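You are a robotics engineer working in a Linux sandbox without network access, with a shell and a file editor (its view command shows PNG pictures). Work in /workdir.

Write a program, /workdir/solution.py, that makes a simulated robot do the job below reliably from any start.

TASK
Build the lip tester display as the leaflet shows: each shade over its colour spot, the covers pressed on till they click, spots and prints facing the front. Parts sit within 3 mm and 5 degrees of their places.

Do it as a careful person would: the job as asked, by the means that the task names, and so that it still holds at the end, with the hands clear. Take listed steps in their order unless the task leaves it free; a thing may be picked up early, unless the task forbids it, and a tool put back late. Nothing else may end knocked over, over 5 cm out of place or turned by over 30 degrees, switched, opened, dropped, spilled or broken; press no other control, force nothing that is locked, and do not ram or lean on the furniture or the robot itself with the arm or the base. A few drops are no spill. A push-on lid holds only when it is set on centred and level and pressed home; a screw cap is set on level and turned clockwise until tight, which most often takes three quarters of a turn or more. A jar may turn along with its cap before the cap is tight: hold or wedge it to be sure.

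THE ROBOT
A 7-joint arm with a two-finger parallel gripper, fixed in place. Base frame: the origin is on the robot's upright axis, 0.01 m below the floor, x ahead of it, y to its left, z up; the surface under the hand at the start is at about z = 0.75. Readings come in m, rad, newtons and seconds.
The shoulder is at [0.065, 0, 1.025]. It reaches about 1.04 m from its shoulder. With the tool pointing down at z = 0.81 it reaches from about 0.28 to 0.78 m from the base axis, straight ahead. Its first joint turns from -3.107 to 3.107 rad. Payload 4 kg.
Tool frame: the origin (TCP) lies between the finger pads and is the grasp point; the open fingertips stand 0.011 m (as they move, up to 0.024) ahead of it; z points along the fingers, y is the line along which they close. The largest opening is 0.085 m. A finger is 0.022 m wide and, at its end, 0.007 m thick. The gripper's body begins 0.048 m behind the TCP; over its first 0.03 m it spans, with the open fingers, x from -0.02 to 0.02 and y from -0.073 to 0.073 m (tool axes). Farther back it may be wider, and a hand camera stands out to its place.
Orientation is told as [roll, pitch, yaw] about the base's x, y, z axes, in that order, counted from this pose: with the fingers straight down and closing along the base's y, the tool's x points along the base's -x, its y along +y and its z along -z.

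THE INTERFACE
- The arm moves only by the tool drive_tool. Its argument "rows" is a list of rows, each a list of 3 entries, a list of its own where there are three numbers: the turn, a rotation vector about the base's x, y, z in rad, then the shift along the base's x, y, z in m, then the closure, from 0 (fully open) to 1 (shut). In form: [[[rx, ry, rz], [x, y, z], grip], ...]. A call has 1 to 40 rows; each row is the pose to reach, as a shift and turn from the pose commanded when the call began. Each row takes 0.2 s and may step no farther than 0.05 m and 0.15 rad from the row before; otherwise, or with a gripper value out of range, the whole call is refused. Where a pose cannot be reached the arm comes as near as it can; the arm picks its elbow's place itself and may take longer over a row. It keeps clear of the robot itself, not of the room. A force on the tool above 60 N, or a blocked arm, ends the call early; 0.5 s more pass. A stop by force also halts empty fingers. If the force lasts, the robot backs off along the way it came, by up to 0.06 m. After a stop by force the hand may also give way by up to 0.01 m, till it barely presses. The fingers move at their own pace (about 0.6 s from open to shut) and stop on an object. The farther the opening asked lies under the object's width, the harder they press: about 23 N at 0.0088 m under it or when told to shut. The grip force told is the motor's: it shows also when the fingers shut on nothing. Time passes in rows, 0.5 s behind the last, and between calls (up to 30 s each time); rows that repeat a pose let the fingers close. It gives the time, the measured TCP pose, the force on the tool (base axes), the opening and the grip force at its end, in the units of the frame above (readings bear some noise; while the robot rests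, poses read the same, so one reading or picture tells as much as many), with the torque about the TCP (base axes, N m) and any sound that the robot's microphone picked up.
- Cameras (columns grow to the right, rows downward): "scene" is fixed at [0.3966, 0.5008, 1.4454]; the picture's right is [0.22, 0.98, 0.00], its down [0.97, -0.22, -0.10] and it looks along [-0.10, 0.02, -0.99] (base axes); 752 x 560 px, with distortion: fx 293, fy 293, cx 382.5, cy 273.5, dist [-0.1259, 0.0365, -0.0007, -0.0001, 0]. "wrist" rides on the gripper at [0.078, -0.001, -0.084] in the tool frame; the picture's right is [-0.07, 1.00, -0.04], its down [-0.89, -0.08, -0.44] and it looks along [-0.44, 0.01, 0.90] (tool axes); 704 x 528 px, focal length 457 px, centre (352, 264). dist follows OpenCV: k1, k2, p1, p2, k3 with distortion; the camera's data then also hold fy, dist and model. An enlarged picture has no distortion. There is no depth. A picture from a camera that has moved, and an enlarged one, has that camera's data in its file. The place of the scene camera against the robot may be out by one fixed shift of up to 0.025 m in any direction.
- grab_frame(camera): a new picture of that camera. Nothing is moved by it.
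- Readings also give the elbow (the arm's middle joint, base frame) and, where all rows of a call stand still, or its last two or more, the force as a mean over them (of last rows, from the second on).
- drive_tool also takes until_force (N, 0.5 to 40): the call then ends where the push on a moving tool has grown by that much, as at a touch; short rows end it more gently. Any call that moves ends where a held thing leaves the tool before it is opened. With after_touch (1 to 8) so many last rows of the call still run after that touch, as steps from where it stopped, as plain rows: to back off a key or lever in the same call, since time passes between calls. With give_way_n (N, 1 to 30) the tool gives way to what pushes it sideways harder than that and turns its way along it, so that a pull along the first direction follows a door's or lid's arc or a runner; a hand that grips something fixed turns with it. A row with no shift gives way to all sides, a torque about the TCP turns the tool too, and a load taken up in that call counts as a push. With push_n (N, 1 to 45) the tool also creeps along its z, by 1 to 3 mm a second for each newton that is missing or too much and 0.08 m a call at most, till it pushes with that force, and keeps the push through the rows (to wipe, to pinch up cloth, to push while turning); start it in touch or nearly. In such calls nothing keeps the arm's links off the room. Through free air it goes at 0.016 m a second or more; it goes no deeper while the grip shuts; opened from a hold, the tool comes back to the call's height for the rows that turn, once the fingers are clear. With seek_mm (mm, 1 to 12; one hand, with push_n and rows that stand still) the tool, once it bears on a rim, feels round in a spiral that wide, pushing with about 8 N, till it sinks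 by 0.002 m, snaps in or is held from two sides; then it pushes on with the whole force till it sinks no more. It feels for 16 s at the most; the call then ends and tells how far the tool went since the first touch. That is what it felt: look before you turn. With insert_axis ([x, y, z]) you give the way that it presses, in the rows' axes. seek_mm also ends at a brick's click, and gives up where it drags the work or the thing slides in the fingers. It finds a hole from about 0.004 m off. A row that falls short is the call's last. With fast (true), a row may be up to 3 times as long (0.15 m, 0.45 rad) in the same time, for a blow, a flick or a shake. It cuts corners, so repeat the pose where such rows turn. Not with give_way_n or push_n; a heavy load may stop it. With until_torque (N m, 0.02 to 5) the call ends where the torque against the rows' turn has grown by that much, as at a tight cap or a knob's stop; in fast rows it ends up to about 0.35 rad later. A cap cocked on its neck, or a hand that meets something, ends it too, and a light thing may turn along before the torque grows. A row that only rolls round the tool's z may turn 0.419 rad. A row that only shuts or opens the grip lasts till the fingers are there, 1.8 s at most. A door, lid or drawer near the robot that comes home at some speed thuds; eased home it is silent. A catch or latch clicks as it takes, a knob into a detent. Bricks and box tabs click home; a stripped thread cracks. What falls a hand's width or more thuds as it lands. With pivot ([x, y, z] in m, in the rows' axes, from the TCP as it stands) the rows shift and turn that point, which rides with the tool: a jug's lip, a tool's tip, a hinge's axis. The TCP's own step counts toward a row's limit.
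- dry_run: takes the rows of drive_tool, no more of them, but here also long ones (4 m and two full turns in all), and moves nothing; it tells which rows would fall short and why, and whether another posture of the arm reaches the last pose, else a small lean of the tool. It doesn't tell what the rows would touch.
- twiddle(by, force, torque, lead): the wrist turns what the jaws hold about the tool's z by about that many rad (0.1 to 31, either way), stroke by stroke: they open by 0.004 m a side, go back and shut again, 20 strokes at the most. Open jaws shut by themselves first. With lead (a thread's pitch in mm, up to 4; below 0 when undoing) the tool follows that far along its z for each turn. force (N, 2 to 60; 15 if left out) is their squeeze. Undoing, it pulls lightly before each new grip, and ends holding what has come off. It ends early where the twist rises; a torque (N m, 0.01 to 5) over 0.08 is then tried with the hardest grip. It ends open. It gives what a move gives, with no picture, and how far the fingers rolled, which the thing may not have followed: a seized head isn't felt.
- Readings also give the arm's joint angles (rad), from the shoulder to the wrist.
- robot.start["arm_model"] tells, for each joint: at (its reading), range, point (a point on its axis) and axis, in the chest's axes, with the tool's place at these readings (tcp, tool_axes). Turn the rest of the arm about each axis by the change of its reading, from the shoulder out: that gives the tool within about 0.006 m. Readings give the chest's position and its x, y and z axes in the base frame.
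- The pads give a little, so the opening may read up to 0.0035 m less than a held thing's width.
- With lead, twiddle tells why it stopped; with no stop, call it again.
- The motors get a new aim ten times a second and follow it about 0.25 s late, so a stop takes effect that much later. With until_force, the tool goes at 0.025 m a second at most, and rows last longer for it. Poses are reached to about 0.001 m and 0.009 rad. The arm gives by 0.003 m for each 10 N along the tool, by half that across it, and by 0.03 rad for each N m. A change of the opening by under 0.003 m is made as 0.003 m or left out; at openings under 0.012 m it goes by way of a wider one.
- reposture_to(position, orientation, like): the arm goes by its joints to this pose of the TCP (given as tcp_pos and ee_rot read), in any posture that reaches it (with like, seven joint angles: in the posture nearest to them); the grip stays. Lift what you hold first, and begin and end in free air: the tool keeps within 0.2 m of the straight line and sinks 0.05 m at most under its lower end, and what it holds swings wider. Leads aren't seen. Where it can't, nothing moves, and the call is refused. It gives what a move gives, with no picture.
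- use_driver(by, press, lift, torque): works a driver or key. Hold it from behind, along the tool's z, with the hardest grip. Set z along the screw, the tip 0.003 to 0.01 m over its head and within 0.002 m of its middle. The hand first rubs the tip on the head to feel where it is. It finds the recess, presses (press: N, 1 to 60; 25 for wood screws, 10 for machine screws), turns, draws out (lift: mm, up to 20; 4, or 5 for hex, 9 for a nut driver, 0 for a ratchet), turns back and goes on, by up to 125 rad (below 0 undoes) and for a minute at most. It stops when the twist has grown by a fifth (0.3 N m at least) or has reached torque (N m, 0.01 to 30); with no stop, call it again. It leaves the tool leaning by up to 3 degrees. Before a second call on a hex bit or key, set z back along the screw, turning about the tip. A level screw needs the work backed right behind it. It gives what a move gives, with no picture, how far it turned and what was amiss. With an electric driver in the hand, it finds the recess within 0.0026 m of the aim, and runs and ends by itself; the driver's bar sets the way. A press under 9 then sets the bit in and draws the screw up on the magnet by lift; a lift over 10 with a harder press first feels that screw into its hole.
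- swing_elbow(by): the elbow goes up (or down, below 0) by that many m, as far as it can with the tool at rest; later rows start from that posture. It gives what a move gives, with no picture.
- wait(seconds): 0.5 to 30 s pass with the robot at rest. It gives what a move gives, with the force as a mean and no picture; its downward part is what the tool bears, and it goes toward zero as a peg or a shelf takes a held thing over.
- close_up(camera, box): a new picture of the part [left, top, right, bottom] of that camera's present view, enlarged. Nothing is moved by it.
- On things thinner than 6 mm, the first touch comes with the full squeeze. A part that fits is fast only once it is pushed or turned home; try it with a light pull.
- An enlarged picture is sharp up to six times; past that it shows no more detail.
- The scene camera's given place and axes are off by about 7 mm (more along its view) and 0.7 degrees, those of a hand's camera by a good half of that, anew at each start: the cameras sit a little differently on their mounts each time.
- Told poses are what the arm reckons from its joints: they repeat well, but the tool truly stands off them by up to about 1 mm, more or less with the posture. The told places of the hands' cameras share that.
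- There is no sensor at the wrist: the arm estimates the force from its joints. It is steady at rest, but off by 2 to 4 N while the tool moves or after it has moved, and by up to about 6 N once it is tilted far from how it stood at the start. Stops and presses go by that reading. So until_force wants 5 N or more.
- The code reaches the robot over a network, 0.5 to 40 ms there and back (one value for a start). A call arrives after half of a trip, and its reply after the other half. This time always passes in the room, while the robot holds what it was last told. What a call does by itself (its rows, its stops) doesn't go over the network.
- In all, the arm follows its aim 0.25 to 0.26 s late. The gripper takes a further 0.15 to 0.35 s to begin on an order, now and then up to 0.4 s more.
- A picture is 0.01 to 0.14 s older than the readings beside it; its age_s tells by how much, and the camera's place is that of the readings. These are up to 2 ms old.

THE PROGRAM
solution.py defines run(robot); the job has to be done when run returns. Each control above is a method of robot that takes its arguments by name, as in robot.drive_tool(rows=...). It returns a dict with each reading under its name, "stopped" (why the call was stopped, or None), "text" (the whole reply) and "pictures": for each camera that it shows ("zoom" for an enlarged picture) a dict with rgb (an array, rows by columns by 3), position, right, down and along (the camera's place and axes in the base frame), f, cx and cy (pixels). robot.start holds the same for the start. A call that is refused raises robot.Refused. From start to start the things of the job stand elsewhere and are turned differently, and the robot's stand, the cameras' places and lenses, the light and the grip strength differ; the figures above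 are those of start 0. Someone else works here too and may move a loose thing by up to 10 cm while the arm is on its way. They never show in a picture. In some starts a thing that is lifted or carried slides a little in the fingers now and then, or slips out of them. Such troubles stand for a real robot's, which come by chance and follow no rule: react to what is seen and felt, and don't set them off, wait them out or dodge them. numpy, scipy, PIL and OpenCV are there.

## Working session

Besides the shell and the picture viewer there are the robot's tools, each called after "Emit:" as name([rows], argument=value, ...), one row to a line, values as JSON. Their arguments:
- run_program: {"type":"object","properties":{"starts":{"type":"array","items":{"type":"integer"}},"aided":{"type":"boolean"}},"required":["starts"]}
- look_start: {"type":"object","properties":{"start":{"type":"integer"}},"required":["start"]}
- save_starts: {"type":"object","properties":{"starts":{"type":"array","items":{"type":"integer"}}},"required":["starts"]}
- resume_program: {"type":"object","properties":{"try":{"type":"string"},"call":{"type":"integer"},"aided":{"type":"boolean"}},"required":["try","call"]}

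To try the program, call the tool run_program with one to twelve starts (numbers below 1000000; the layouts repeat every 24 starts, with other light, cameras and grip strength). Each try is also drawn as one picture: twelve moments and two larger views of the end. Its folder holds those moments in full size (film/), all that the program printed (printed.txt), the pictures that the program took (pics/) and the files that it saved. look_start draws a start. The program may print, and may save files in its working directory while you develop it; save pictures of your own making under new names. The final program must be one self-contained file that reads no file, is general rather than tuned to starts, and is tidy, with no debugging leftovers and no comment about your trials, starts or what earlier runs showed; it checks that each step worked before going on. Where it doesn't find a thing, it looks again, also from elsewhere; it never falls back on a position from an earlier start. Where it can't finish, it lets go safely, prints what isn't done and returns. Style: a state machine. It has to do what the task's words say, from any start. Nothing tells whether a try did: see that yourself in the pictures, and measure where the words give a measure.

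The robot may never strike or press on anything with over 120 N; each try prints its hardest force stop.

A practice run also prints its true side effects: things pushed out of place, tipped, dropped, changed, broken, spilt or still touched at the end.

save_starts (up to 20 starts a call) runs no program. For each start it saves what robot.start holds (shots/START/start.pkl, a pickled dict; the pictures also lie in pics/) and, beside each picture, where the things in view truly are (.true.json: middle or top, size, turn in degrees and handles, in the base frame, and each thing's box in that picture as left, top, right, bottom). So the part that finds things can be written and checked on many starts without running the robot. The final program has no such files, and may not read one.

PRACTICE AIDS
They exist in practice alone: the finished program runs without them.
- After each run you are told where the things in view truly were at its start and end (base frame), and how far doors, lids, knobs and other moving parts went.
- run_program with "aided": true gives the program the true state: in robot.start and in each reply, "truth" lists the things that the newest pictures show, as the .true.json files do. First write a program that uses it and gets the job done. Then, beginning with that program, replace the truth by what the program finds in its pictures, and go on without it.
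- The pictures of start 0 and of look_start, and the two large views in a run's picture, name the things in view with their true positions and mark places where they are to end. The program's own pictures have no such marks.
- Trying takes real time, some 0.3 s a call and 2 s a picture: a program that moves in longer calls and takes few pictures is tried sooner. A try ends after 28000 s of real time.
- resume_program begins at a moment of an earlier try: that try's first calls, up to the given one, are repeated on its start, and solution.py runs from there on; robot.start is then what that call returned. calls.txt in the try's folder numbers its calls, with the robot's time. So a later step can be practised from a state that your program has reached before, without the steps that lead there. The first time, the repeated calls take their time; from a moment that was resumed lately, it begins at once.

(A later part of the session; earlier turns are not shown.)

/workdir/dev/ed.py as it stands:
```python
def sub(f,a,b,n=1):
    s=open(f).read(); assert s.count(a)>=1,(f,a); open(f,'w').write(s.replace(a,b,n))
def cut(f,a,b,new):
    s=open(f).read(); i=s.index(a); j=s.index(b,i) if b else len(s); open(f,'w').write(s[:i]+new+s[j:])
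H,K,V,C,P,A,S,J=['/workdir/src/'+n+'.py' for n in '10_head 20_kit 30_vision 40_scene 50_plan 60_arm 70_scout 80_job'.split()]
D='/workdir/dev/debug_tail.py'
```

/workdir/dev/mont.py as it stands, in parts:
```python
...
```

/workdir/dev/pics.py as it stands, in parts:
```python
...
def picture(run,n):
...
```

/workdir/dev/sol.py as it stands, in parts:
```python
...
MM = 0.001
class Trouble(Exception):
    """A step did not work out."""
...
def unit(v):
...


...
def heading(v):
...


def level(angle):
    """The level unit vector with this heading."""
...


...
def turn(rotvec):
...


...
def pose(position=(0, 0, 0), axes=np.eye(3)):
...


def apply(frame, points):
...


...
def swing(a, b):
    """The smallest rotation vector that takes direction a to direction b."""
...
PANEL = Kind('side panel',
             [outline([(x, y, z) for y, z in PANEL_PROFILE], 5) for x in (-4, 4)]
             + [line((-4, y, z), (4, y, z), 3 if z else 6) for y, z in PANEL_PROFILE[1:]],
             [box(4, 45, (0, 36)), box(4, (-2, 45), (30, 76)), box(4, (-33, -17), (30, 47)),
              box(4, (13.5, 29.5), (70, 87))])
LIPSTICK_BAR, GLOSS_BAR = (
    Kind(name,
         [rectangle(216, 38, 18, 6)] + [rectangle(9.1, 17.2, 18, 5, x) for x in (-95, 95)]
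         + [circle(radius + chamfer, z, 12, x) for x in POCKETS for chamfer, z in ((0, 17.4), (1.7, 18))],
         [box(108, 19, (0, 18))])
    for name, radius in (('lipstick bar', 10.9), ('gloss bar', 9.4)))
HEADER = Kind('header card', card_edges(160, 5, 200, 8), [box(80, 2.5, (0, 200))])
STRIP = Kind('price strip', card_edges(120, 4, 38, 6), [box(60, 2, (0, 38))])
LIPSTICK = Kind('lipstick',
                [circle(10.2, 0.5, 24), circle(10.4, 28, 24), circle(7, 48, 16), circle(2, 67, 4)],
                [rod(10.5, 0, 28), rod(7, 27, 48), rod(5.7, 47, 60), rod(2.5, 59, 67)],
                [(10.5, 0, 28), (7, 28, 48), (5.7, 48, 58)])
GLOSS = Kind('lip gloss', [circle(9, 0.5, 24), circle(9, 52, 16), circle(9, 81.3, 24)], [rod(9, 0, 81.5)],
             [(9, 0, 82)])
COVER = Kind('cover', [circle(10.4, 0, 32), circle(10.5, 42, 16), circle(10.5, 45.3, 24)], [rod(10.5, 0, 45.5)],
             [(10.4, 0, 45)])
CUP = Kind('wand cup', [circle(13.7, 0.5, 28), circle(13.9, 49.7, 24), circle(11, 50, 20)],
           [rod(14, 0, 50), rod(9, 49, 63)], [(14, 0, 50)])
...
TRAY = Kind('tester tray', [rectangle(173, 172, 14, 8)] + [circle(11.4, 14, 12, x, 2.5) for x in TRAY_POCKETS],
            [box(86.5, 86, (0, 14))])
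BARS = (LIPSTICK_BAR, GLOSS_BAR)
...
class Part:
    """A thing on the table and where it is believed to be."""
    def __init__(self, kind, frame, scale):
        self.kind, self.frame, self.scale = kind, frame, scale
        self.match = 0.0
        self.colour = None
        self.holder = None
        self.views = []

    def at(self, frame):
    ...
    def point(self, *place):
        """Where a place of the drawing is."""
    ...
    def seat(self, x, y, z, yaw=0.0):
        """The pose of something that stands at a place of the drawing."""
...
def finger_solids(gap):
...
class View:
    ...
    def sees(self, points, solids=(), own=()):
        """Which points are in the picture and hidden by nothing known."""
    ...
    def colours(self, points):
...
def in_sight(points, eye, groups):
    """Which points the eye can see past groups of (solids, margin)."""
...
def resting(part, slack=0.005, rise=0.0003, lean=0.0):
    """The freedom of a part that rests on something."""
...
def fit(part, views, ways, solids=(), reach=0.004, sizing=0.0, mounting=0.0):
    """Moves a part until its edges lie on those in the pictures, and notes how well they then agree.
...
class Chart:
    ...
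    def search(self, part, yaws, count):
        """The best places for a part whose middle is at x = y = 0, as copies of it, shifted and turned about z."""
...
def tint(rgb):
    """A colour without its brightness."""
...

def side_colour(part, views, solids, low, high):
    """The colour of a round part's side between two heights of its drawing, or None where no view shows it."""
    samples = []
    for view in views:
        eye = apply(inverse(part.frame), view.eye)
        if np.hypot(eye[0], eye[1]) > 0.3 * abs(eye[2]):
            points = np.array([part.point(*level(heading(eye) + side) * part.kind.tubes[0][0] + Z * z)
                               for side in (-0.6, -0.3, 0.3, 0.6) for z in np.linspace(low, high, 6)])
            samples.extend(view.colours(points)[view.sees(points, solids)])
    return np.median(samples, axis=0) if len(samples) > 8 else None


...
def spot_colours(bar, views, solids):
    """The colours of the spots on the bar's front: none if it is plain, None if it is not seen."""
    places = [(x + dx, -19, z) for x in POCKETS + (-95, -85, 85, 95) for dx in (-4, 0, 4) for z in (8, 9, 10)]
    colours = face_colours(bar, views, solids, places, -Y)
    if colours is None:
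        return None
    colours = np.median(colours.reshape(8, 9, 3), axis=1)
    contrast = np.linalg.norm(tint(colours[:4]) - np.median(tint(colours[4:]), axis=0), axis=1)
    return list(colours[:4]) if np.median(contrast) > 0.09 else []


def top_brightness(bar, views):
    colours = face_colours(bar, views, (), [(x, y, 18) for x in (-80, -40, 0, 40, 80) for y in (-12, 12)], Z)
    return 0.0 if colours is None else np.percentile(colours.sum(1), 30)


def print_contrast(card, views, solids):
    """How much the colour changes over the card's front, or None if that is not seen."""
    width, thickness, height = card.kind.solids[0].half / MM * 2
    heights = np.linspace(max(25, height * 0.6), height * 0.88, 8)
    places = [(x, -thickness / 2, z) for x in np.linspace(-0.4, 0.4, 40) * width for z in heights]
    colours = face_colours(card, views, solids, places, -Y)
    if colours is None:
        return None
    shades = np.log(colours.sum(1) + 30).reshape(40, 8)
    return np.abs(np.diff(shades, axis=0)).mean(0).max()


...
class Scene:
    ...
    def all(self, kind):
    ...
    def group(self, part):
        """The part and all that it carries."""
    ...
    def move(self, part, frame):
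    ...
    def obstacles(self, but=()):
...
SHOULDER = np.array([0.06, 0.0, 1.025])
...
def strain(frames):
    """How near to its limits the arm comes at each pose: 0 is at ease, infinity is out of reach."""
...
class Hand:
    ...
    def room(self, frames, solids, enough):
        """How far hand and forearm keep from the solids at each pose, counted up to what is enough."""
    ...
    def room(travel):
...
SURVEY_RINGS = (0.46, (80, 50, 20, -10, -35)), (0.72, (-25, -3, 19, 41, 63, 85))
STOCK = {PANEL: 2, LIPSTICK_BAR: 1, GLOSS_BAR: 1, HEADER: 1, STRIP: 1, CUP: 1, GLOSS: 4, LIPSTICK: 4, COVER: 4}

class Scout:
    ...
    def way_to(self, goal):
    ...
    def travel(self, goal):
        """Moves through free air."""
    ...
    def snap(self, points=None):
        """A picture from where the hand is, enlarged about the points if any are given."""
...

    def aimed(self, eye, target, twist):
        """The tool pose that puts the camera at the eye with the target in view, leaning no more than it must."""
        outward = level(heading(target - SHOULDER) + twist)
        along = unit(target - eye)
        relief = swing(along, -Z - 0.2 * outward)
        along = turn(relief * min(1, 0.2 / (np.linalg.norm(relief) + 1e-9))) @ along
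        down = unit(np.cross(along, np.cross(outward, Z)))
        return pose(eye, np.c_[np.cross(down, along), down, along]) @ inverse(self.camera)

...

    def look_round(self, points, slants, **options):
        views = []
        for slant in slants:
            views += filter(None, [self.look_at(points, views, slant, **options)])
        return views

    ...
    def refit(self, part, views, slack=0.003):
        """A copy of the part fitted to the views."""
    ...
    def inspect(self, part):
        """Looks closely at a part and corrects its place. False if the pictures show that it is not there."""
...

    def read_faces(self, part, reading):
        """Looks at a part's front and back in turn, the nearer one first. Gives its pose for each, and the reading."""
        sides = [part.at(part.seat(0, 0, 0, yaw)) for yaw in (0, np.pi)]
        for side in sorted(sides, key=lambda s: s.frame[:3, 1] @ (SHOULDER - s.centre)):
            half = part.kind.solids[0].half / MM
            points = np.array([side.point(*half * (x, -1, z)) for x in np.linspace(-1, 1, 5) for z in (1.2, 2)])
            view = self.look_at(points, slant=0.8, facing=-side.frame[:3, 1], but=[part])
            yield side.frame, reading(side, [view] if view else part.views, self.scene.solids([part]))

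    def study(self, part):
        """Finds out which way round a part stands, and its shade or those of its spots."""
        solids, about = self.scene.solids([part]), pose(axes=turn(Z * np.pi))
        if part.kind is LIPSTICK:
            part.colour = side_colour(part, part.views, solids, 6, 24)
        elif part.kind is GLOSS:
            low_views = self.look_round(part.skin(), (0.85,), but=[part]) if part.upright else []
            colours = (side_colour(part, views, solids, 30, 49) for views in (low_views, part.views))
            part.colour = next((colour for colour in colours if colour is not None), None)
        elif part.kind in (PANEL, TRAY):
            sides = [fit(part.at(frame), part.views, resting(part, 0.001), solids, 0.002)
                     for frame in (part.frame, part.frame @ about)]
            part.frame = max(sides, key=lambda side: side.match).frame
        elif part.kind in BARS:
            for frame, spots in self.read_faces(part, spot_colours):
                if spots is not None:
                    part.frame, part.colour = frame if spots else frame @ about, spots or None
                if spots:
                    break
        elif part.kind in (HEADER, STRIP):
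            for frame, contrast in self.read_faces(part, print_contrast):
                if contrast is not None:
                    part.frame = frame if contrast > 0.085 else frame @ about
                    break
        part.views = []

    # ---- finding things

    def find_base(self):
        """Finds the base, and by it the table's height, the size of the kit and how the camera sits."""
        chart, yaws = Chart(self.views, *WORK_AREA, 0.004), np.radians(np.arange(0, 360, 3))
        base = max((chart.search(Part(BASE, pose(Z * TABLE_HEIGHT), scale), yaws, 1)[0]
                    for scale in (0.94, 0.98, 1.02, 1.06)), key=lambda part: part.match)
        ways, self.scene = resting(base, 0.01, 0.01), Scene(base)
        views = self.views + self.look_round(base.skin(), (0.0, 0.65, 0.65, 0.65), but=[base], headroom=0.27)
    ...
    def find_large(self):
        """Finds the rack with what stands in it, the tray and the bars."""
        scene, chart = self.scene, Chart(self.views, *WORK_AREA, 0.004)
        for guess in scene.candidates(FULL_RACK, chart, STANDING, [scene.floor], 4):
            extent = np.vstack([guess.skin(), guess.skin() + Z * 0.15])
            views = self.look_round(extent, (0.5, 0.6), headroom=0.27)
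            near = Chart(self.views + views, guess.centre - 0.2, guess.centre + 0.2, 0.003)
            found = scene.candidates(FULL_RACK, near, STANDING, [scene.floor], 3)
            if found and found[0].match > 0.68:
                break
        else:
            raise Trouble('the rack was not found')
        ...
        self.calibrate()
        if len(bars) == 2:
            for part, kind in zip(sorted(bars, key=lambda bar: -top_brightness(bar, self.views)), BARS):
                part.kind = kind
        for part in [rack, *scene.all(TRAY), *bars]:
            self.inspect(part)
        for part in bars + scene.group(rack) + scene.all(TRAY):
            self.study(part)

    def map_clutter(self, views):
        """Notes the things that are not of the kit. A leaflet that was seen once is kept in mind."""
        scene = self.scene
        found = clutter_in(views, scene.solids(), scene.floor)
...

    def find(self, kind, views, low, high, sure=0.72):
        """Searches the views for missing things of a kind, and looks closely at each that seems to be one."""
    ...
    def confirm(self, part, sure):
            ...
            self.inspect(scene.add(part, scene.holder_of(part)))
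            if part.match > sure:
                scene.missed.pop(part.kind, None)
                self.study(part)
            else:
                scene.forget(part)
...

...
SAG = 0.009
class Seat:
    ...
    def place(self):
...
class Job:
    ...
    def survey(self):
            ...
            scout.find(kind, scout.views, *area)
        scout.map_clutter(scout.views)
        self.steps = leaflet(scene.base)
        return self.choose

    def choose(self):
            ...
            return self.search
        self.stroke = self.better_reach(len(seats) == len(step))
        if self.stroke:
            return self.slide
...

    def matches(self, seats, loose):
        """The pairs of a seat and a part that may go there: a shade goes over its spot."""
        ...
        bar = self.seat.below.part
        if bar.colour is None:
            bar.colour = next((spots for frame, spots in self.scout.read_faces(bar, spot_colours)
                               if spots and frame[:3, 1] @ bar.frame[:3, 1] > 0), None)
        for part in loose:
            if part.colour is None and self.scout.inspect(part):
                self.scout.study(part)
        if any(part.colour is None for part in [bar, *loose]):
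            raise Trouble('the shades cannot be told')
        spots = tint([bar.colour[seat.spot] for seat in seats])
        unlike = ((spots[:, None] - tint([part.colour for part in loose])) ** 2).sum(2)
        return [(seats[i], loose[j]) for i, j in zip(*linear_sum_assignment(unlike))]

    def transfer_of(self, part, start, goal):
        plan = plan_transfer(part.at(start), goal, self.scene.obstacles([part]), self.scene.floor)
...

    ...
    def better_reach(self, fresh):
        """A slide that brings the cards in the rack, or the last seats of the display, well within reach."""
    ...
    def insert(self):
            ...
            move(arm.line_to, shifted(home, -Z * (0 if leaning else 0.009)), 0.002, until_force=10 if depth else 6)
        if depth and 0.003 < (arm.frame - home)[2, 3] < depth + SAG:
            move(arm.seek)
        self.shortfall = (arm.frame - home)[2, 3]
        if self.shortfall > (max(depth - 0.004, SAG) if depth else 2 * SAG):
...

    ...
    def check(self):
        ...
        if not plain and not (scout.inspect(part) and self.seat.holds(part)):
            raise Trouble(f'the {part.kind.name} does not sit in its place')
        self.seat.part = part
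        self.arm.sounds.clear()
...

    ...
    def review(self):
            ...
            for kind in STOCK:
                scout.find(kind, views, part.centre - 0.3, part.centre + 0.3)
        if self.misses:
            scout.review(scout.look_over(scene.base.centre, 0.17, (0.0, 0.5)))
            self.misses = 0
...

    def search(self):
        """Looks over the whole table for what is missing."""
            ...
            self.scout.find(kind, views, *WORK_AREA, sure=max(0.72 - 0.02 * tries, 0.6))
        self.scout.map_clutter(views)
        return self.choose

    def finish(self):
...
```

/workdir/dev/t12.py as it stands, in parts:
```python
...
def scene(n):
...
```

View /tmp/p.png

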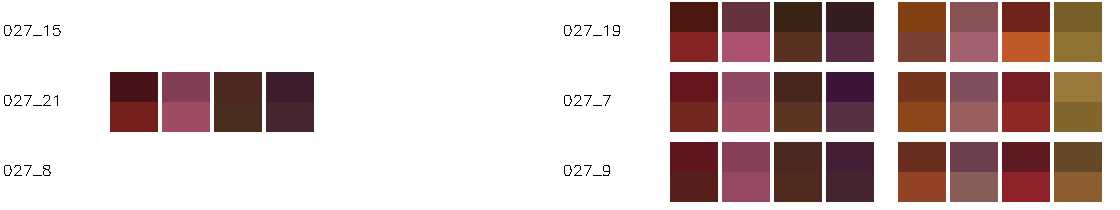

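```bash
cd /workdir/dev && awk '$1>=296 && $1<=330' ../runs/027_start19/log.txt | cut -c1-170; python3 pics.py 027_start19:82,88,90,92,94,100 027_start9:84,90,96 cols=3 scale=.62
```

```text
 297  481   refit check lipstick  1 0.76 d [-1.  -0.1  0. ] err[-0.6  0.1 -0.8] yaw - tilt 0
 297  481 shades 0.0263 0.0266
 297  481 CHOOSE lip gloss (60, 0, 5)  cost 0.3 width 17 tilt 10 [ 2.5  0.  74.6] lean 0
 299  484   refit approach lip gloss  1 0.77 d [ 0.5  0.4 -0. ] err[ 0.9  0.5 -1.2] yaw - tilt 0
 302  488   refit pick lip gloss  1 0.83 d [-0. -0. -0.] err[ 0.9  0.4 -1.2] yaw - tilt 0
 304  491   picked gap 16.7 q [ 0.5  1.   0.1  0.7  0.   1.2 -0.7]
 306  495   refit align gloss bar  1 0.86 d [ 0.7  0.  -0. ] err[-0.3  0.4 -1. ] yaw -0.0 tilt 0
 306  495   in hand: belief err[-0.5 -0.3 -1.2] yaw - tilt 0 firm 0.86 
 309  501    seek [-0.3  0.8  8.1]
 310  519    down [-0.8  1.2 -0.2] F [3.5, 3.5, 7.3] q [ 0.9  0.9 -0.2  1.1  0.1  1.  -0. ]
 313  522   refit check lip gloss  1 0.39 d [-0.6 -4.1  0. ] err[-5.8 -8.4 -0.4] yaw - tilt 0
 317  526   refit inspect lip gloss  2 0.32 d [-2.2  0.5  0. ] err[-7.4 -3.8 -0.4] yaw - tilt 0
 317  526 TROUBLE check the lip gloss does not sit in its place -> recover tcp [365.  607.5 951.7] gap 25.8
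 323  533   look_over 3 []
 323  533   refit follow display base  3 0.91 d [4.2 2.4 0.1] err[ 0.1  0.1 -0.9] yaw -0.5 tilt 0
 323  533   refit follow display base  3 0.94 d [ 1.2 -0.6  0.1] err[ 0.1  0.1 -0.9] yaw -0.5 tilt 0
 323  533   refit follow display base  3 0.62 d [0.8 0.3 0.1] err[  5.6 -11.   -0.9] yaw -0.5 tilt 0
 323  533   refit follow display base  3 0.39 d [-2.2  1.8  0. ] err[-108.3  242.5   -1. ] yaw 29.6 tilt 0
 323  533 NOTE follow display base [4.9 2.5]
 323  533   refit follow panel rack  3 0.97 d [0.  0.1 0.1] -
 323  533   refit follow panel rack  3 0.68 d [ 0.2 -1.1  0.2] -
 323  533   refit follow panel rack  3 0.97 d [-0.   3.2  0.2] -
 323  533   refit follow panel rack  3 0.82 d [0.8 1.3 0.2] -
 323  533   refit follow tester tray  3 0.86 d [ 0.2 -0.3  0. ] -
 323  533   refit follow tester tray  3 0.82 d [ 0.3 -0.4  0.1] -
 323  533   refit follow tester tray  3 0.43 d [1.2 0.9 0.1] -
 323  533   refit follow tester tray  3 0.34 d [0.4 4.  0. ] -
 323  533   refit review price strip  3 0.85 d [0.  0.2 0.1] err[ 1.  -0.  -0.4] yaw -0.5 tilt 0
 323  533   refit review lip gloss  3 0.74 d [-0.3  0.3 -0. ] err[-0.3  0.2 -0.6] yaw - tilt 0
 323  533   refit review lip gloss  3 0.13 d [ 2.8  1.5 -0. ] err[9.7 6.1 0.3] yaw - tilt 0
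 327  539   refit inspect lip gloss  2 0.24 d [ 0.  -1.1 -0.1] err[6.9 3.6 0.2] yaw - tilt 0
 327  539 NOTE forget lip gloss [454.9 561.6 855.3] 0.24
 327  539   refit review lip gloss  3 0.48 d [-0.2 -0.1  0. ] err[-0.2 -0.5 -0.9] yaw - tilt 0
```

View /tmp/p.png

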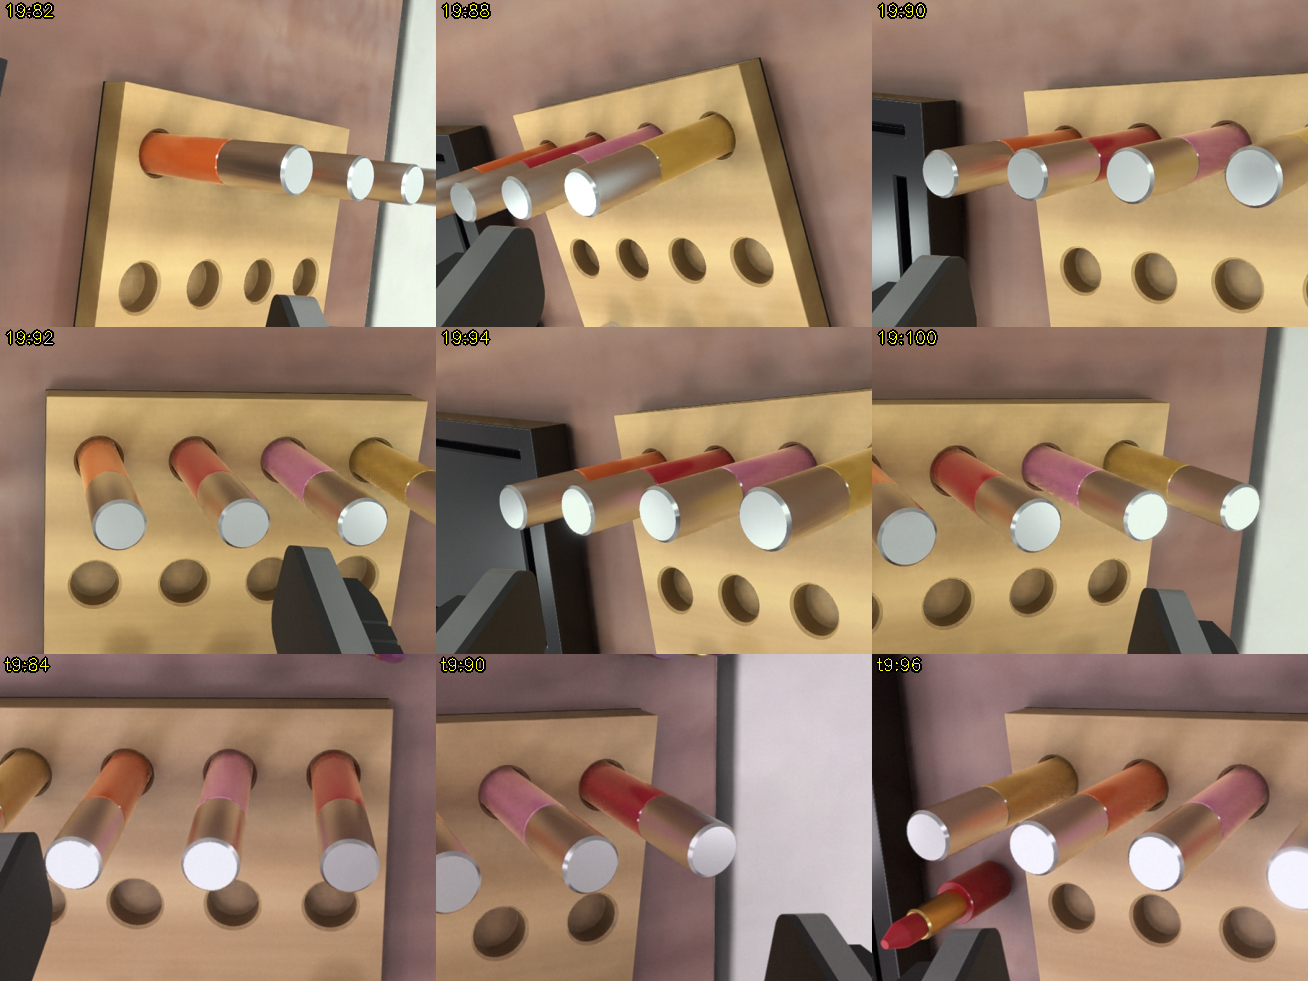

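```bash
cd /workdir/dev && python3 pics.py 027_start19:297,306,313,315 cols=2 scale=.8; python3 - <<'E'
from pics import *
import numpy as np
np.set_printoptions(precision=4,suppress=True)
for c in (306,313): p=picture('027_start19',c); print(np.array(p['position']),np.array(p['along']))
E
sed -n '305,314p' ../runs/027_start19/calls.txt
```

```text
[0.4809 0.606  1.0431] [-0.1739 -0.2659 -0.9482]
[0.4762 0.6049 1.0345] [-0.1758 -0.2649 -0.9482]
305 495.9 s drive_tool
306 495.9 s grab_frame
307 496.9 s drive_tool
308 498.8 s drive_tool
309 501.3 s drive_tool
310 519.0 s drive_tool
311 520.5 s drive_tool
312 522.5 s drive_tool
313 522.5 s grab_frame
314 524.2 s drive_tool
```

View /tmp/p.png

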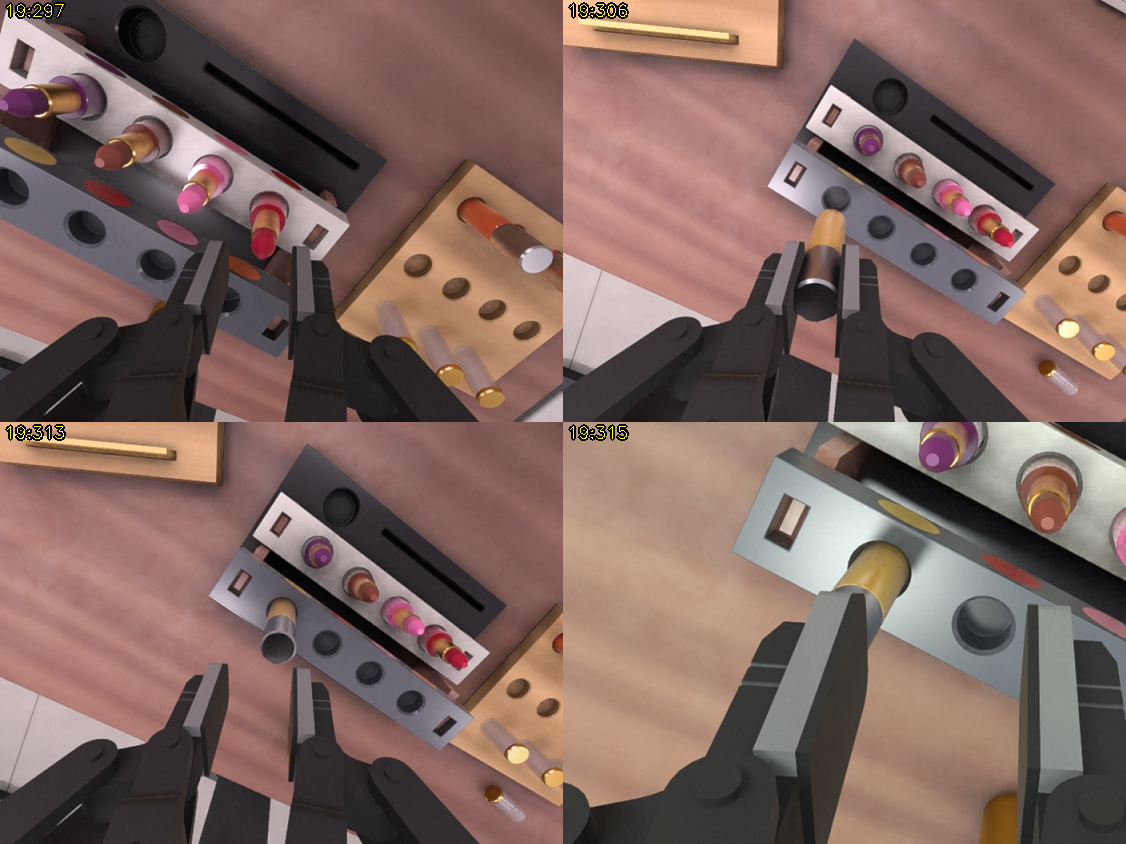

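```bash
cd /workdir/dev && awk '$1>=327 && $1<=345' ../runs/027_start19/log.txt | cut -c1-150 | head -30; cat > col.py <<'E'
from st import *
import re
proto={'lipstick':[[130,36,37],[170,80,108],[88,49,34],[80,43,67]],'lip gloss':[[170,80,39],[160,97,105],[140,35,40],[150,115,50]]}
D={k:[] for k in proto}
for f in sorted(glob.glob('../runs/0[2-9]*/log.txt')):
    L=[l for l in open(f) if ' study ' in l]
    for k,b in (('lipstick','lipstick bar'),('lip gloss','gloss bar')):
        T=[eval(m.group(1)) for l in L for m in [re.search(r'study '+k+r' \[.*?\] (\[.*?\]) ',l)] if m][:4]
        B=[eval(m.group(1)) for l in L for m in [re.search(r'study '+b+r' \[.*?\] (\[\[.*?\]\]) ',l)] if m][:1]
        if len(T)==4 and B and np.max(T)>2:
            F=lambda c:np.c_[tint(c),.1*np.log(np.sum(c,1))]
            o=linear_sum_assignment(((F(proto[k])[:,None]-F(T))**2).sum(2))[1]
            D[k].append((f[8:20],np.array(B[0]),np.array(T)[o]))
if __name__=='__main__':
  for k,d in D.items():
    F=lambda c:np.c_[tint(c),np.log(np.sum(c,1))]
    print(k,len(d))
    for i in (1,2):
        a=np.array([F(x[i]) for x in d]); m=a.mean(0); a=a-a.mean(1,keepdims=True); print(np.c_[m,a.std(0)])
    for w in (0,.05,.1,.15,.2,.3):
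        out=[]
        for n,b,t in d:
            b,t=F(b)*[1,1,1,w],F(t)*[1,1,1,w]
            out.append(min((b[i]-b[j])@(t[i]-t[j])/((b[i]-b[j])@(b[i]-b[j])) for i in range(4) for j in range(i)))
        print(w,np.sort(out)[:8].round(2))
E
python3 col.py
```

```text
 327  539   refit inspect lip gloss  2 0.24 d [ 0.  -1.1 -0.1] err[6.9 3.6 0.2] yaw - tilt 0
 327  539 NOTE forget lip gloss [454.9 561.6 855.3] 0.24
 327  539   refit review lip gloss  3 0.48 d [-0.2 -0.1  0. ] err[-0.2 -0.5 -0.9] yaw - tilt 0
 331  544   refit inspect lip gloss  2 0.96 d [-0.   0.9 -0.1] err[ 0.   0.5 -1. ] yaw - tilt 0
 331  544   refit review wand cup  3 0.87 d [-0.3 -0.1  0. ] err[-0.1 -0.1 -0.9] yaw - tilt 0
 331  544   refit review lipstick  3 0.67 d [-0.7  0.5  0.1] err[-0.1  0.3 -0.6] yaw - tilt 0
 331  544   refit review lipstick  3 0.65 d [-0.8 -0.8  0.1] err[-0.   0.2 -0.6] yaw - tilt 0
 331  544   refit review lipstick  3 0.53 d [-1.4 -0.5  0.1] err[-0.1 -0.3 -0.7] yaw - tilt 0
 331  544   refit review lipstick  3 0.67 d [-0.8  0.1  0.1] err[ 0.2  0.6 -0.7] yaw - tilt 0
 331  544   refit review cover  3 0.74 d [0.1 0.4 0.1] -
 331  544   refit review cover  3 0.75 d [-0.5  0.1  0.1] -
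 331  544   refit review cover  3 0.62 d [ 0.9 -0.3  0. ] -
 331  544   refit review cover lying 3 0.66 d [-0.2 -1.   0.5] -
 335  548   refit inspect lip gloss  2 0.29 d [-2.4  2.3  0.1] err[-107.2  -40.2   -1.3] yaw - tilt 0
 339  552   refit inspect lip gloss  2 0.25 d [-4.9 -2.4 -0. ] err[-92.  -47.7  -1.3] yaw - tilt 0
 345  562   refit inspect lip gloss lying 3 0.21 d [ 0.6 -0.2  2. ] err[  5.5  21.  -19.4] yaw - tilt 0
lipstick 18
[[0.649 0.183 0.168 4.792 0.023 0.018 0.009 0.088]
 [0.481 0.229 0.29  5.453 0.014 0.005 0.015 0.067]
 [0.521 0.28  0.2   4.809 0.029 0.035 0.009 0.059]
 [0.451 0.225 0.324 4.903 0.008 0.023 0.025 0.077]]
[[0.629 0.199 0.172 5.127 0.021 0.014 0.01  0.061]
 [0.478 0.235 0.287 5.681 0.006 0.007 0.007 0.076]
 [0.499 0.296 0.205 5.011 0.011 0.009 0.007 0.065]
 [0.445 0.24  0.315 5.034 0.008 0.013 0.009 0.049]]
0 [-0.66  0.22  0.47  0.49  0.51  0.56  0.6   0.64]
0.05 [-0.65  0.44  0.54  0.62  0.63  0.64  0.65  0.66]
0.1 [-0.62  0.54  0.63  0.64  0.65  0.68  0.73  0.74]
0.15 [-0.57  0.54  0.63  0.65  0.65  0.65  0.73  0.73]
0.2 [-0.52  0.54  0.62  0.64  0.64  0.65  0.72  0.72]
0.3 [-0.41  0.54  0.55  0.62  0.65  0.66  0.69  0.71]
lip gloss 20
[[0.599 0.274 0.128 5.309 0.007 0.004 0.007 0.068]
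 [0.445 0.254 0.301 5.675 0.009 0.005 0.008 0.046]
 [0.652 0.168 0.181 5.088 0.013 0.013 0.01  0.032]
 [0.474 0.354 0.172 5.536 0.007 0.01  0.009 0.093]]
[[0.547 0.292 0.161 5.698 0.014 0.007 0.01  0.078]
 [0.445 0.277 0.278 5.874 0.014 0.012 0.01  0.053]
 [0.556 0.249 0.195 5.575 0.023 0.02  0.007 0.104]
 [0.468 0.35  0.182 5.82  0.011 0.01  0.008 0.093]]
0 [-0.01  0.19  0.2   0.23  0.25  0.28  0.3   0.31]
0.05 [0.   0.18 0.21 0.23 0.25 0.28 0.3  0.3 ]
0.1 [0.04 0.17 0.21 0.22 0.25 0.28 0.28 0.3 ]
0.15 [0.11 0.16 0.21 0.21 0.23 0.26 0.27 0.28]
0.2 [0.14 0.18 0.19 0.2  0.2  0.21 0.28 0.28]
0.3 [0.08 0.08 0.09 0.16 0.22 0.28 0.28 0.29]
```

```bash
cd /workdir/dev && python3 - <<'E'
from col import *
F=lambda c:np.c_[tint(c),.12*np.log(np.sum(c,1))]
for k,d in D.items():
    for n,B,T in d:
        b,t=F(B),F(T); m=min((b[i]-b[j])@(t[i]-t[j])/((b[i]-b[j])@(b[i]-b[j])) for i in range(4) for j in range(i))
        if m<(.6 if k=='lipstick' else .22) or (n[:3]=='027' and k!='lipstick'): print(n,k,'%.2f'%m,B.astype(int).tolist(),T.astype(int).tolist())
E
```

```text
027_start15/ lipstick -0.60 [[104, 50, 21], [101, 60, 69], [82, 21, 20], [88, 68, 31]] [[101, 38, 25], [140, 74, 82], [86, 50, 31], [73, 36, 51]]
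027_start9/l lipstick 0.54 [[96, 22, 31], [136, 63, 90], [75, 41, 34], [66, 31, 53]] [[86, 31, 28], [149, 73, 96], [79, 43, 31], [66, 37, 47]]
020_start0/l lip gloss 0.17 [[105, 46, 17], [114, 63, 72], [100, 24, 23], [120, 88, 41]] [[152, 80, 32], [176, 105, 103], [163, 85, 52], [152, 116, 51]]
021_start0/l lip gloss 0.22 [[105, 47, 18], [114, 63, 71], [100, 22, 21], [121, 89, 42]] [[147, 79, 33], [154, 95, 83], [155, 75, 44], [147, 108, 48]]
021_start7/l lip gloss 0.21 [[116, 55, 30], [128, 77, 92], [117, 30, 36], [154, 121, 60]] [[160, 92, 44], [145, 94, 91], [147, 80, 54], [135, 109, 52]]
027_start19/ lip gloss 0.07 [[130, 65, 21], [135, 82, 86], [111, 34, 24], [119, 96, 39]] [[192, 89, 39], [162, 97, 108], [122, 65, 49], [156, 118, 50]]
027_start7/l lip gloss 0.83 [[115, 54, 29], [129, 78, 93], [117, 31, 36], [155, 121, 60]] [[139, 71, 26], [154, 96, 96], [142, 40, 34], [130, 101, 44]]
027_start8/l lip gloss 0.55 [[165, 72, 32], [180, 102, 124], [151, 29, 39], [160, 119, 53]] [[175, 83, 45], [145, 80, 90], [120, 40, 35], [188, 146, 70]]
027_start9/l lip gloss 0.76 [[104, 46, 30], [109, 62, 78], [94, 25, 33], [101, 72, 40]] [[146, 67, 37], [136, 93, 90], [143, 35, 44], [141, 93, 50]]
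```

```bash
cd /workdir/dev && export OMP_NUM_THREADS=1 && python3 - <<'E'
from ed import *
sub(K,"""        self.colour = None
""","""        self.known = kind in (CUP, COVER)
        self.colour = None
""")
sub(C,'''def side_colour(''','''def pair_shades(spots, tubes):
    """For each spot the index of the tube with its shade, and how clearly (about 1) the least clear two differ."""
    spots, tubes = (np.c_[tint(rgb), 0.12 * np.log(np.sum(rgb, axis=1) + 12)] for rgb in (spots, tubes))
    order = linear_sum_assignment(((spots[:, None] - tubes) ** 2).sum(2))[1]
    steps = [a - b for a, b in itertools.combinations(np.stack([spots, tubes[order]], 1), 2)]
    return order, min((spot @ tube / (spot @ spot) for spot, tube in steps), default=1.0)


def side_colour(''')
sub(C,"POCKETS + (-95, -85, 85, 95)","POCKETS + (-80, -40, 40, 80)")
cut(C,"def top_brightness(","def print_contrast",'''def whiteness(bar, solids):
    """How far its bright top and wide pockets speak for a bar being the lipstick bar."""
    wide, narrow = (fit(Part(kind, bar.frame, bar.scale), bar.views, resting(bar, 0.001), solids, 0.002).match
                    for kind in BARS)
    points = np.array([bar.point(x, y, 18) for x in (-80, -40, 0, 40, 80) for y in (-12, 12)])
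    shades = [shade for view in bar.views for shade in view.colours(points)[view.sees(points, solids)].mean(1)]
    return wide - narrow + (0.3 * np.log(np.percentile(shades, 30) / 150) if shades else 0)


''')
cut(S,"    def aimed(","    def look_round",'''    def aimed(self, eye, target, twist, leeway):
        """The tool pose that puts the camera at the eye, aimed at the target within a leeway that spares the arm."""
        outward = level(heading(target - SHOULDER) + twist)
        along = unit(target - eye)
        relief = swing(along, -Z - 0.2 * outward)
        along = turn(relief * min(1, leeway / (np.linalg.norm(relief) + 1e-9))) @ along
        down = unit(np.cross(along, np.cross(outward, Z)))
        return pose(eye, np.c_[np.cross(down, along), down, along]) @ inverse(self.camera)

    def look_at(self, points, earlier=(), slant=0.5, facing=None, but=(), headroom=0.1, twist=0.0, near=0.24):
        """Takes a picture of the points from a new side, about this slant off the vertical. None if it cannot."""
        target, few = points.mean(0), points[::len(points) // 30 + 1]
        nearest = max(near, 2.3 * np.linalg.norm(points - target, axis=1).max())
        merits = -np.abs(np.arccos(SIDES[:, 2]) - slant)
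        if earlier:
            known = unit([view.eye - target for view in earlier])
            merits += 2 * np.minimum(np.arccos(np.clip(SIDES @ known.T, -1, 1)).min(1), 0.7)
        if facing is not None:
            merits += np.where(SIDES @ facing > 0.3, 2 * SIDES @ facing, -np.inf)
        variants = (0, 0.2), (0.08, 0.2), (0.17, 0.2), (0.04, 0.0)
        frames = np.array([self.aimed(target + side * (nearest + extra), target, twist, leeway)
                           for extra, leeway in variants for side in SIDES])
        merits = np.concatenate([merits - 2 * extra for extra, _ in variants]) - strain(frames)
        merits -= 0.5 * np.linalg.norm((frames - self.arm.frame)[:, :3, 3], axis=1)
        merits[frames[:, 2, 3] < self.scene.floor + headroom] = -np.inf
        past_fingers = in_sight(np.vstack([apply(frame, few) for frame in inverse(frames)]), self.camera[:3, 3],
                                [(finger_solids(self.arm.opening), 0.002)]).reshape(len(frames), -1)
        hiding = [(self.scene.solids(but) + self.scene.clutter, 0.002)]
        for index in np.nonzero(np.isfinite(merits))[0]:
            eye = (frames[index] @ self.camera)[:3, 3]
            merits[index] += 4 * (in_sight(few, eye, hiding) & past_fingers[index]).mean()
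        hand, solids = self.hand(), self.scene.obstacles()
        for index in np.argsort(-merits)[:min(80, np.isfinite(merits).sum())]:
            if hand.room(frames[[index]], solids, 0.03)[0] >= 0.03 and self.way_to(frames[index]):
                self.travel(frames[index])
                return self.snap(points)
        return None

''')
sub(S,"STOCK = {",'''SIDES = np.array([Z] + [level(bearing) * np.sin(tilt) + Z * np.cos(tilt)
                        for tilt in (0.25, 0.45, 0.65, 0.85) for bearing in np.radians(np.arange(0, 360, 24))])
STOCK = {''')
cut(S,"    def read_faces(","    # ---- finding things",'''    def read_faces(self, part, reading):
        """Looks at a part's front and back in turn, the nearer one first. Gives its pose for each, and the reading."""
        sides, half = [part.at(part.seat(0, 0, 0, yaw)) for yaw in (0, np.pi)], part.kind.solids[0].half / MM
        for side in sorted(sides, key=lambda s: s.frame[:3, 1] @ (SHOULDER - s.centre)):
            points = np.array([side.point(*half * (x, -1, z)) for x in np.linspace(-0.85, 0.85, 7) for z in (1.1, 2)])
            views = []
            for _ in range(2):
                views += filter(None, [self.look_at(points, views, 0.8, -side.frame[:3, 1], [part])])
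                result = reading(side, views + part.views, self.scene.solids([part]))
                if result is not None:
                    yield side.frame, result
                    break

    def read_shade(self, tube):
        """The colour of a tube's body. A shiny gloss shows it best from low down."""
        views = tube.views
        if tube.kind is GLOSS and tube.upright:
            body = np.array([tube.point(*level(z) * 9 + Z * z) for z in range(25, 50)])
            low_views = self.look_round(body, (0.85,), but=[tube])
            views = low_views if self.refit(tube, low_views, 0.002).match > 0.4 else views
        return side_colour(tube, views, self.scene.solids([tube]), *(28, 49) if tube.kind is GLOSS else (6, 24))

    def study(self, part):
        """Finds out which way round a part stands, and its shade or those of its spots."""
        about = pose(axes=turn(Z * np.pi))
        if part.kind in (LIPSTICK, GLOSS):
            part.colour = self.read_shade(part)
            part.known = part.colour is not None
        elif part.kind in (PANEL, TRAY):
            sides = [fit(part.at(frame), part.views, resting(part, 0.001), self.scene.solids([part]), 0.002)
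                     for frame in (part.frame, part.frame @ about)]
            part.frame = max(sides, key=lambda side: side.match).frame
            part.known = abs(sides[0].match - sides[1].match) > 0.1
        elif part.kind in BARS:
            for frame, spots in self.read_faces(part, spot_colours):
                part.frame, part.colour, part.known = frame if spots else frame @ about, spots or None, True
                if spots:
                    break
        elif part.kind in (HEADER, STRIP):
            for frame, contrast in itertools.islice(self.read_faces(part, print_contrast), 1):
                part.frame, part.known = frame if contrast > 0.085 else frame @ about, True
        part.views = []

    def study_new(self):
        """Studies what has just been found, now that it is known what may hide it."""
        for part in self.scene.parts:
            if part.views and not part.known:
                self.study(part)
            part.views = []

''')
cut(S,"        if len(bars) == 2:","    def map_clutter",'''        for part in [rack, *scene.all(TRAY), *bars]:
            self.inspect(part)
        marks = np.array([whiteness(bar, scene.solids([bar])) for bar in bars])
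        for bar, mark in zip(bars, marks):
            bar.kind = LIPSTICK_BAR if mark > marks.sum() - mark else GLOSS_BAR
        self.study_new()

''')
sub(S,'''            if part.match > sure:
                scene.missed.pop(part.kind, None)
                self.study(part)
''','''            mistaken = part.kind in BARS and not any(bar.kind in BARS for bar in scene.parts[:-1]) and (
                whiteness(part, scene.solids([part])) > 0) != (part.kind is LIPSTICK_BAR)
            if part.match > sure and not mistaken:
                scene.missed.pop(part.kind, None)
''')
sub(J,"""        scout.map_clutter(scout.views)
""","""        scout.map_clutter(scout.views)
        scout.study_new()
""")
sub(J,"""                scout.find(kind, views, part.centre - 0.3, part.centre + 0.3)
""","""                scout.find(kind, views, part.centre - 0.3, part.centre + 0.3)
            scout.study_new()
""")
sub(J,"""        self.scout.map_clutter(views)
""","""        self.scout.map_clutter(views)
        self.scout.study_new()
""")
sub(J,"""        self.stroke = self.better_reach(len(seats) == len(step))
""","""        self.part = next((part for part in loose if not part.known), None)
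        if self.part:
            return self.examine
        self.stroke = self.better_reach(len(seats) == len(step))
""")
cut(J,"        for part in loose:\n            if part.colour is None and","    def transfer_of",'''        if bar.colour is None:
            raise Trouble('the spots cannot be seen')
        order, clearness = pair_shades([bar.colour[seat.spot] for seat in seats], [part.colour for part in loose])
        if clearness < 0.35 and self.tries[self.seat] < 4:
            for part in loose:
                part.known = False
            raise Trouble('the shades are hard to tell')
        return [(seat, loose[index]) for seat, index in zip(seats, order)]

''')
sub(J,'''    def matches(self''','''    def examine(self):
        """Looks again at the parts whose shade or front is in doubt."""
        for self.part in [part for part in self.scene.all(self.seat.kind) if not part.known]:
            if not self.scout.inspect(self.part):
                raise Trouble(f'the {self.part.kind.name} is not where it was')
            self.scout.study(self.part)
        return self.choose

    def matches(self''')
sub(J,"""        for self.part in [part for part in self.scene.all(self.seat.kind) if not part.known]:
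            if not self.scout.inspect(self.part):
                raise Trouble(f'the {self.part.kind.name} is not where it was')
            self.scout.study(self.part)
""","""        for part in [part for part in self.scene.all(self.seat.kind) if not part.known]:
            self.part = part
            if not self.scout.inspect(part):
                raise Trouble(f'the {part.kind.name} is not where it was')
            self.scout.study(part)
""")
sub(J,"""        if depth and 0.003 < (arm.frame - home)[2, 3] < depth + SAG:
            move(arm.seek)
""","""        if depth and (arm.frame - home)[2, 3] > 0.003:
            move(arm.shift, Z * ((home - arm.frame)[2, 3] - (0 if leaning else 0.009)), 0.002, until_force=14)
        if depth and max(depth - 0.004, 0.003) < (arm.frame - home)[2, 3] < depth + SAG:
            move(arm.seek)
""")
sub(J,"""            raise Trouble(f'the {part.kind.name} does not sit in its place')
""","""            part.frame = self.seat.place.frame
            raise Trouble(f'the {part.kind.name} does not sit in its place')
""")
E
grep -n "seek\|down" ../runs/02[01]*/log.txt ../runs/027*/log.txt | grep -A1 " seek" | cut -c1-120 | grep -v start15 | grep -v '^--' | head -60
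```

```text
../runs/020_start1/log.txt:109: 239  408    seek [ 0.8  0.5 12.3]
../runs/020_start1/log.txt:112: 241  412    down [ 1.7 -2.9  1.1] F [-0.5, -2.3, 3.5] q [ 0.8  1.   0.   0.8 -0.2  1.2 -
../runs/020_start4/log.txt:84: 174  308    seek [ 1.   0.7 20.9]
../runs/020_start4/log.txt:87: 176  315    down [ 3.9 -1.6  2.1] F [-1.9, -0.9, 1.9] q [ 1.3  1.1  0.1  0.7 -0.4  1.3 -1
../runs/020_start5/log.txt:172: 305  483    seek [0.2 0.4 8.7]
../runs/020_start5/log.txt:174: 307  501    down [ 1.9 -2.4 -0.3] F [-4.4, -1.2, 8.9] q [ 1.1  0.9 -0.   1.2 -0.   1.   
../runs/020_start5/log.txt:323: 569  892    seek [-0.1  0.7 18.9]
../runs/020_start5/log.txt:325: 571  910    down [-0.3  0.6  0.6] F [-5.3, -1.4, 8.2] q [ 1.1  0.8 -0.2  1.3  0.1  1.1 -
../runs/020_start5/log.txt:400: 683 1120    seek [-0.1  0.8 16.3]
../runs/020_start5/log.txt:402: 685 1137    down [-1.  -0.9 15.6] F [-4.9, -1.8, 8.2] q [ 0.8  0.8 -0.5  1.   0.4  1.3 -
../runs/020_start5/log.txt:411: 695 1153    seek [-0.8  0.3 15.8]
../runs/020_start5/log.txt:413: 697 1171    down [-0.  -1.5 15.6] F [-4.3, 0.5, 8.1] q [ 0.8  0.8 -0.4  1.   0.3  1.3 -0
../runs/020_start5/log.txt:423: 708 1192    seek [-0.6 -0.3 20.6]
../runs/020_start5/log.txt:425: 710 1209    down [-1.3 -2.8 20.8] F [-5.0, 2.3, 7.5] q [ 1.5  1.   0.   0.6  0.   1.6 -2
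../runs/020_start5/log.txt:435: 721 1232    seek [-1.4  0.4 19.9]
../runs/020_start5/log.txt:437: 723 1249    down [ 1.4 -2.  20.7] F [-6.4, 3.5, 8.5] q [ 1.5  1.   0.1  0.6 -0.   1.6 -2
../runs/020_start5/log.txt:446: 733 1272    seek [-0.7  1.1 20.1]
../runs/020_start5/log.txt:448: 735 1289    down [-1.9 -1.9 20.3] F [-3.6, 4.0, 7.8] q [ 1.5  1.   0.2  0.6 -0.1  1.6 -2
../runs/020_start5/log.txt:457: 745 1307    seek [-0.  -0.1 15.6]
../runs/020_start5/log.txt:459: 747 1324    down [-1.  -0.8 15.6] F [-3.5, 1.7, 7.6] q [ 1.   0.8 -0.1  1.   0.   1.3 -0
../runs/020_start5/log.txt:468: 757 1340    seek [-0.9  0.6 15.5]
../runs/020_start5/log.txt:470: 759 1357    down [-0.5  0.7 15.5] F [-4.3, -0.4, 10.0] q [ 1.   0.8 -0.   1.   0.   1.3 
../runs/020_start5/log.txt:479: 769 1373    seek [-0.   0.5 15.6]
../runs/020_start5/log.txt:481: 771 1390    down [ 0.2 -2.8 15.8] F [-4.0, 2.0, 7.0] q [ 1.   0.8  0.   1.  -0.   1.3 -0
../runs/020_start5/log.txt:496: 785 1415    seek [ 1.5 -0.6 27.3]
../runs/020_start5/log.txt:498: 787 1432    down [ 3.5 -3.6 24.6] F [-6.2, 1.5, 6.8] q [ 1.3  0.9 -0.2  0.7  0.1  1.5  0
../runs/021_start1/log.txt:54: 156  261    seek [-0.5 -0.  15.4]
../runs/021_start1/log.txt:56: 157  264    down [-0.8 -0.3  0.6] F [-1.5, -1.2, 2.1] q [1.  0.5 0.  2.  0.8 0.2 2. ]
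../runs/021_start2/log.txt:78: 221  422    seek [-0.3  0.4  3.8]
../runs/021_start2/log.txt:79: 222  440    down [ 2.5 -2.9  3.6] F [0.2, 3.9, 3.8] q [ 0.9  0.8  0.2  1.4 -0.2  0.9 -1.6
../runs/021_start2/log.txt:217: 509  994    seek [-0.2 -0.1  3.8]
../runs/021_start2/log.txt:219: 510 1005    down [-2.7 -2.2 -3.3] F [-0.3, -0.4, 3.3] q [ 0.7  1.1 -0.1  0.8  0.1  1.4 -
../runs/021_start2/log.txt:235: 531 1051    seek [ 1.1 -0.2 11.2]
../runs/021_start2/log.txt:236: 532 1068    down [4.6 0.6 8.9] F [-3.8, 2.0, 7.9] q [ 0.1  0.7 -0.5  1.5 -0.5  1.2 -1.2]
../runs/021_start3/log.txt:211: 434  885    seek [0.4 0.  4.2]
../runs/021_start3/log.txt:213: 435  891    down [-0.8 -0.8 -0.4] F [-1.3, 0.2, 2.4] q [ 0.1  1.1  0.1  0.7 -0.   1.4 -1
../runs/021_start4/log.txt:268: 533 1026    seek [-0.9  1.1 19.7]
../runs/021_start4/log.txt:270: 534 1029    down [-0.2  0.8  1. ] F [-2.4, -1.0, -1.1] q [ 0.1  1.1 -0.3  1.8 -1.1  1.2 
../runs/021_start4/log.txt:340: 629 1236    seek [-1.4 -0.2 12.6]
../runs/021_start4/log.txt:342: 630 1239    down [-0.9  0.4 -0.2] F [-1.8, 0.1, -0.1] q [ 1.5  0.3  0.2  2.   0.5  0.4 -
../runs/027_start19/log.txt:163: 309  501    seek [-0.3  0.8  8.1]
../runs/027_start19/log.txt:164: 310  519    down [-0.8  1.2 -0.2] F [3.5, 3.5, 7.3] q [ 0.9  0.9 -0.2  1.1  0.1  1.  -0
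../runs/027_start21/log.txt:58: 164  249    seek [-0.1  0.8 17.6]
../runs/027_start21/log.txt:59: 165  267    down [ 3.5 -1.  -1. ] F [-5.7, -3.0, 8.0] q [ 1.4  0.7  0.   1.7  0.1  0.1 -
../runs/027_start9/log.txt:219: 422  664    seek [ 0.2  0.8 20.6]
../runs/027_start9/log.txt:221: 423  668    down [-0.8  1.1  1.6] F [0.1, -0.1, 3.0] q [ 0.8  1.  -0.7  1.1  0.6  1.3  0
```

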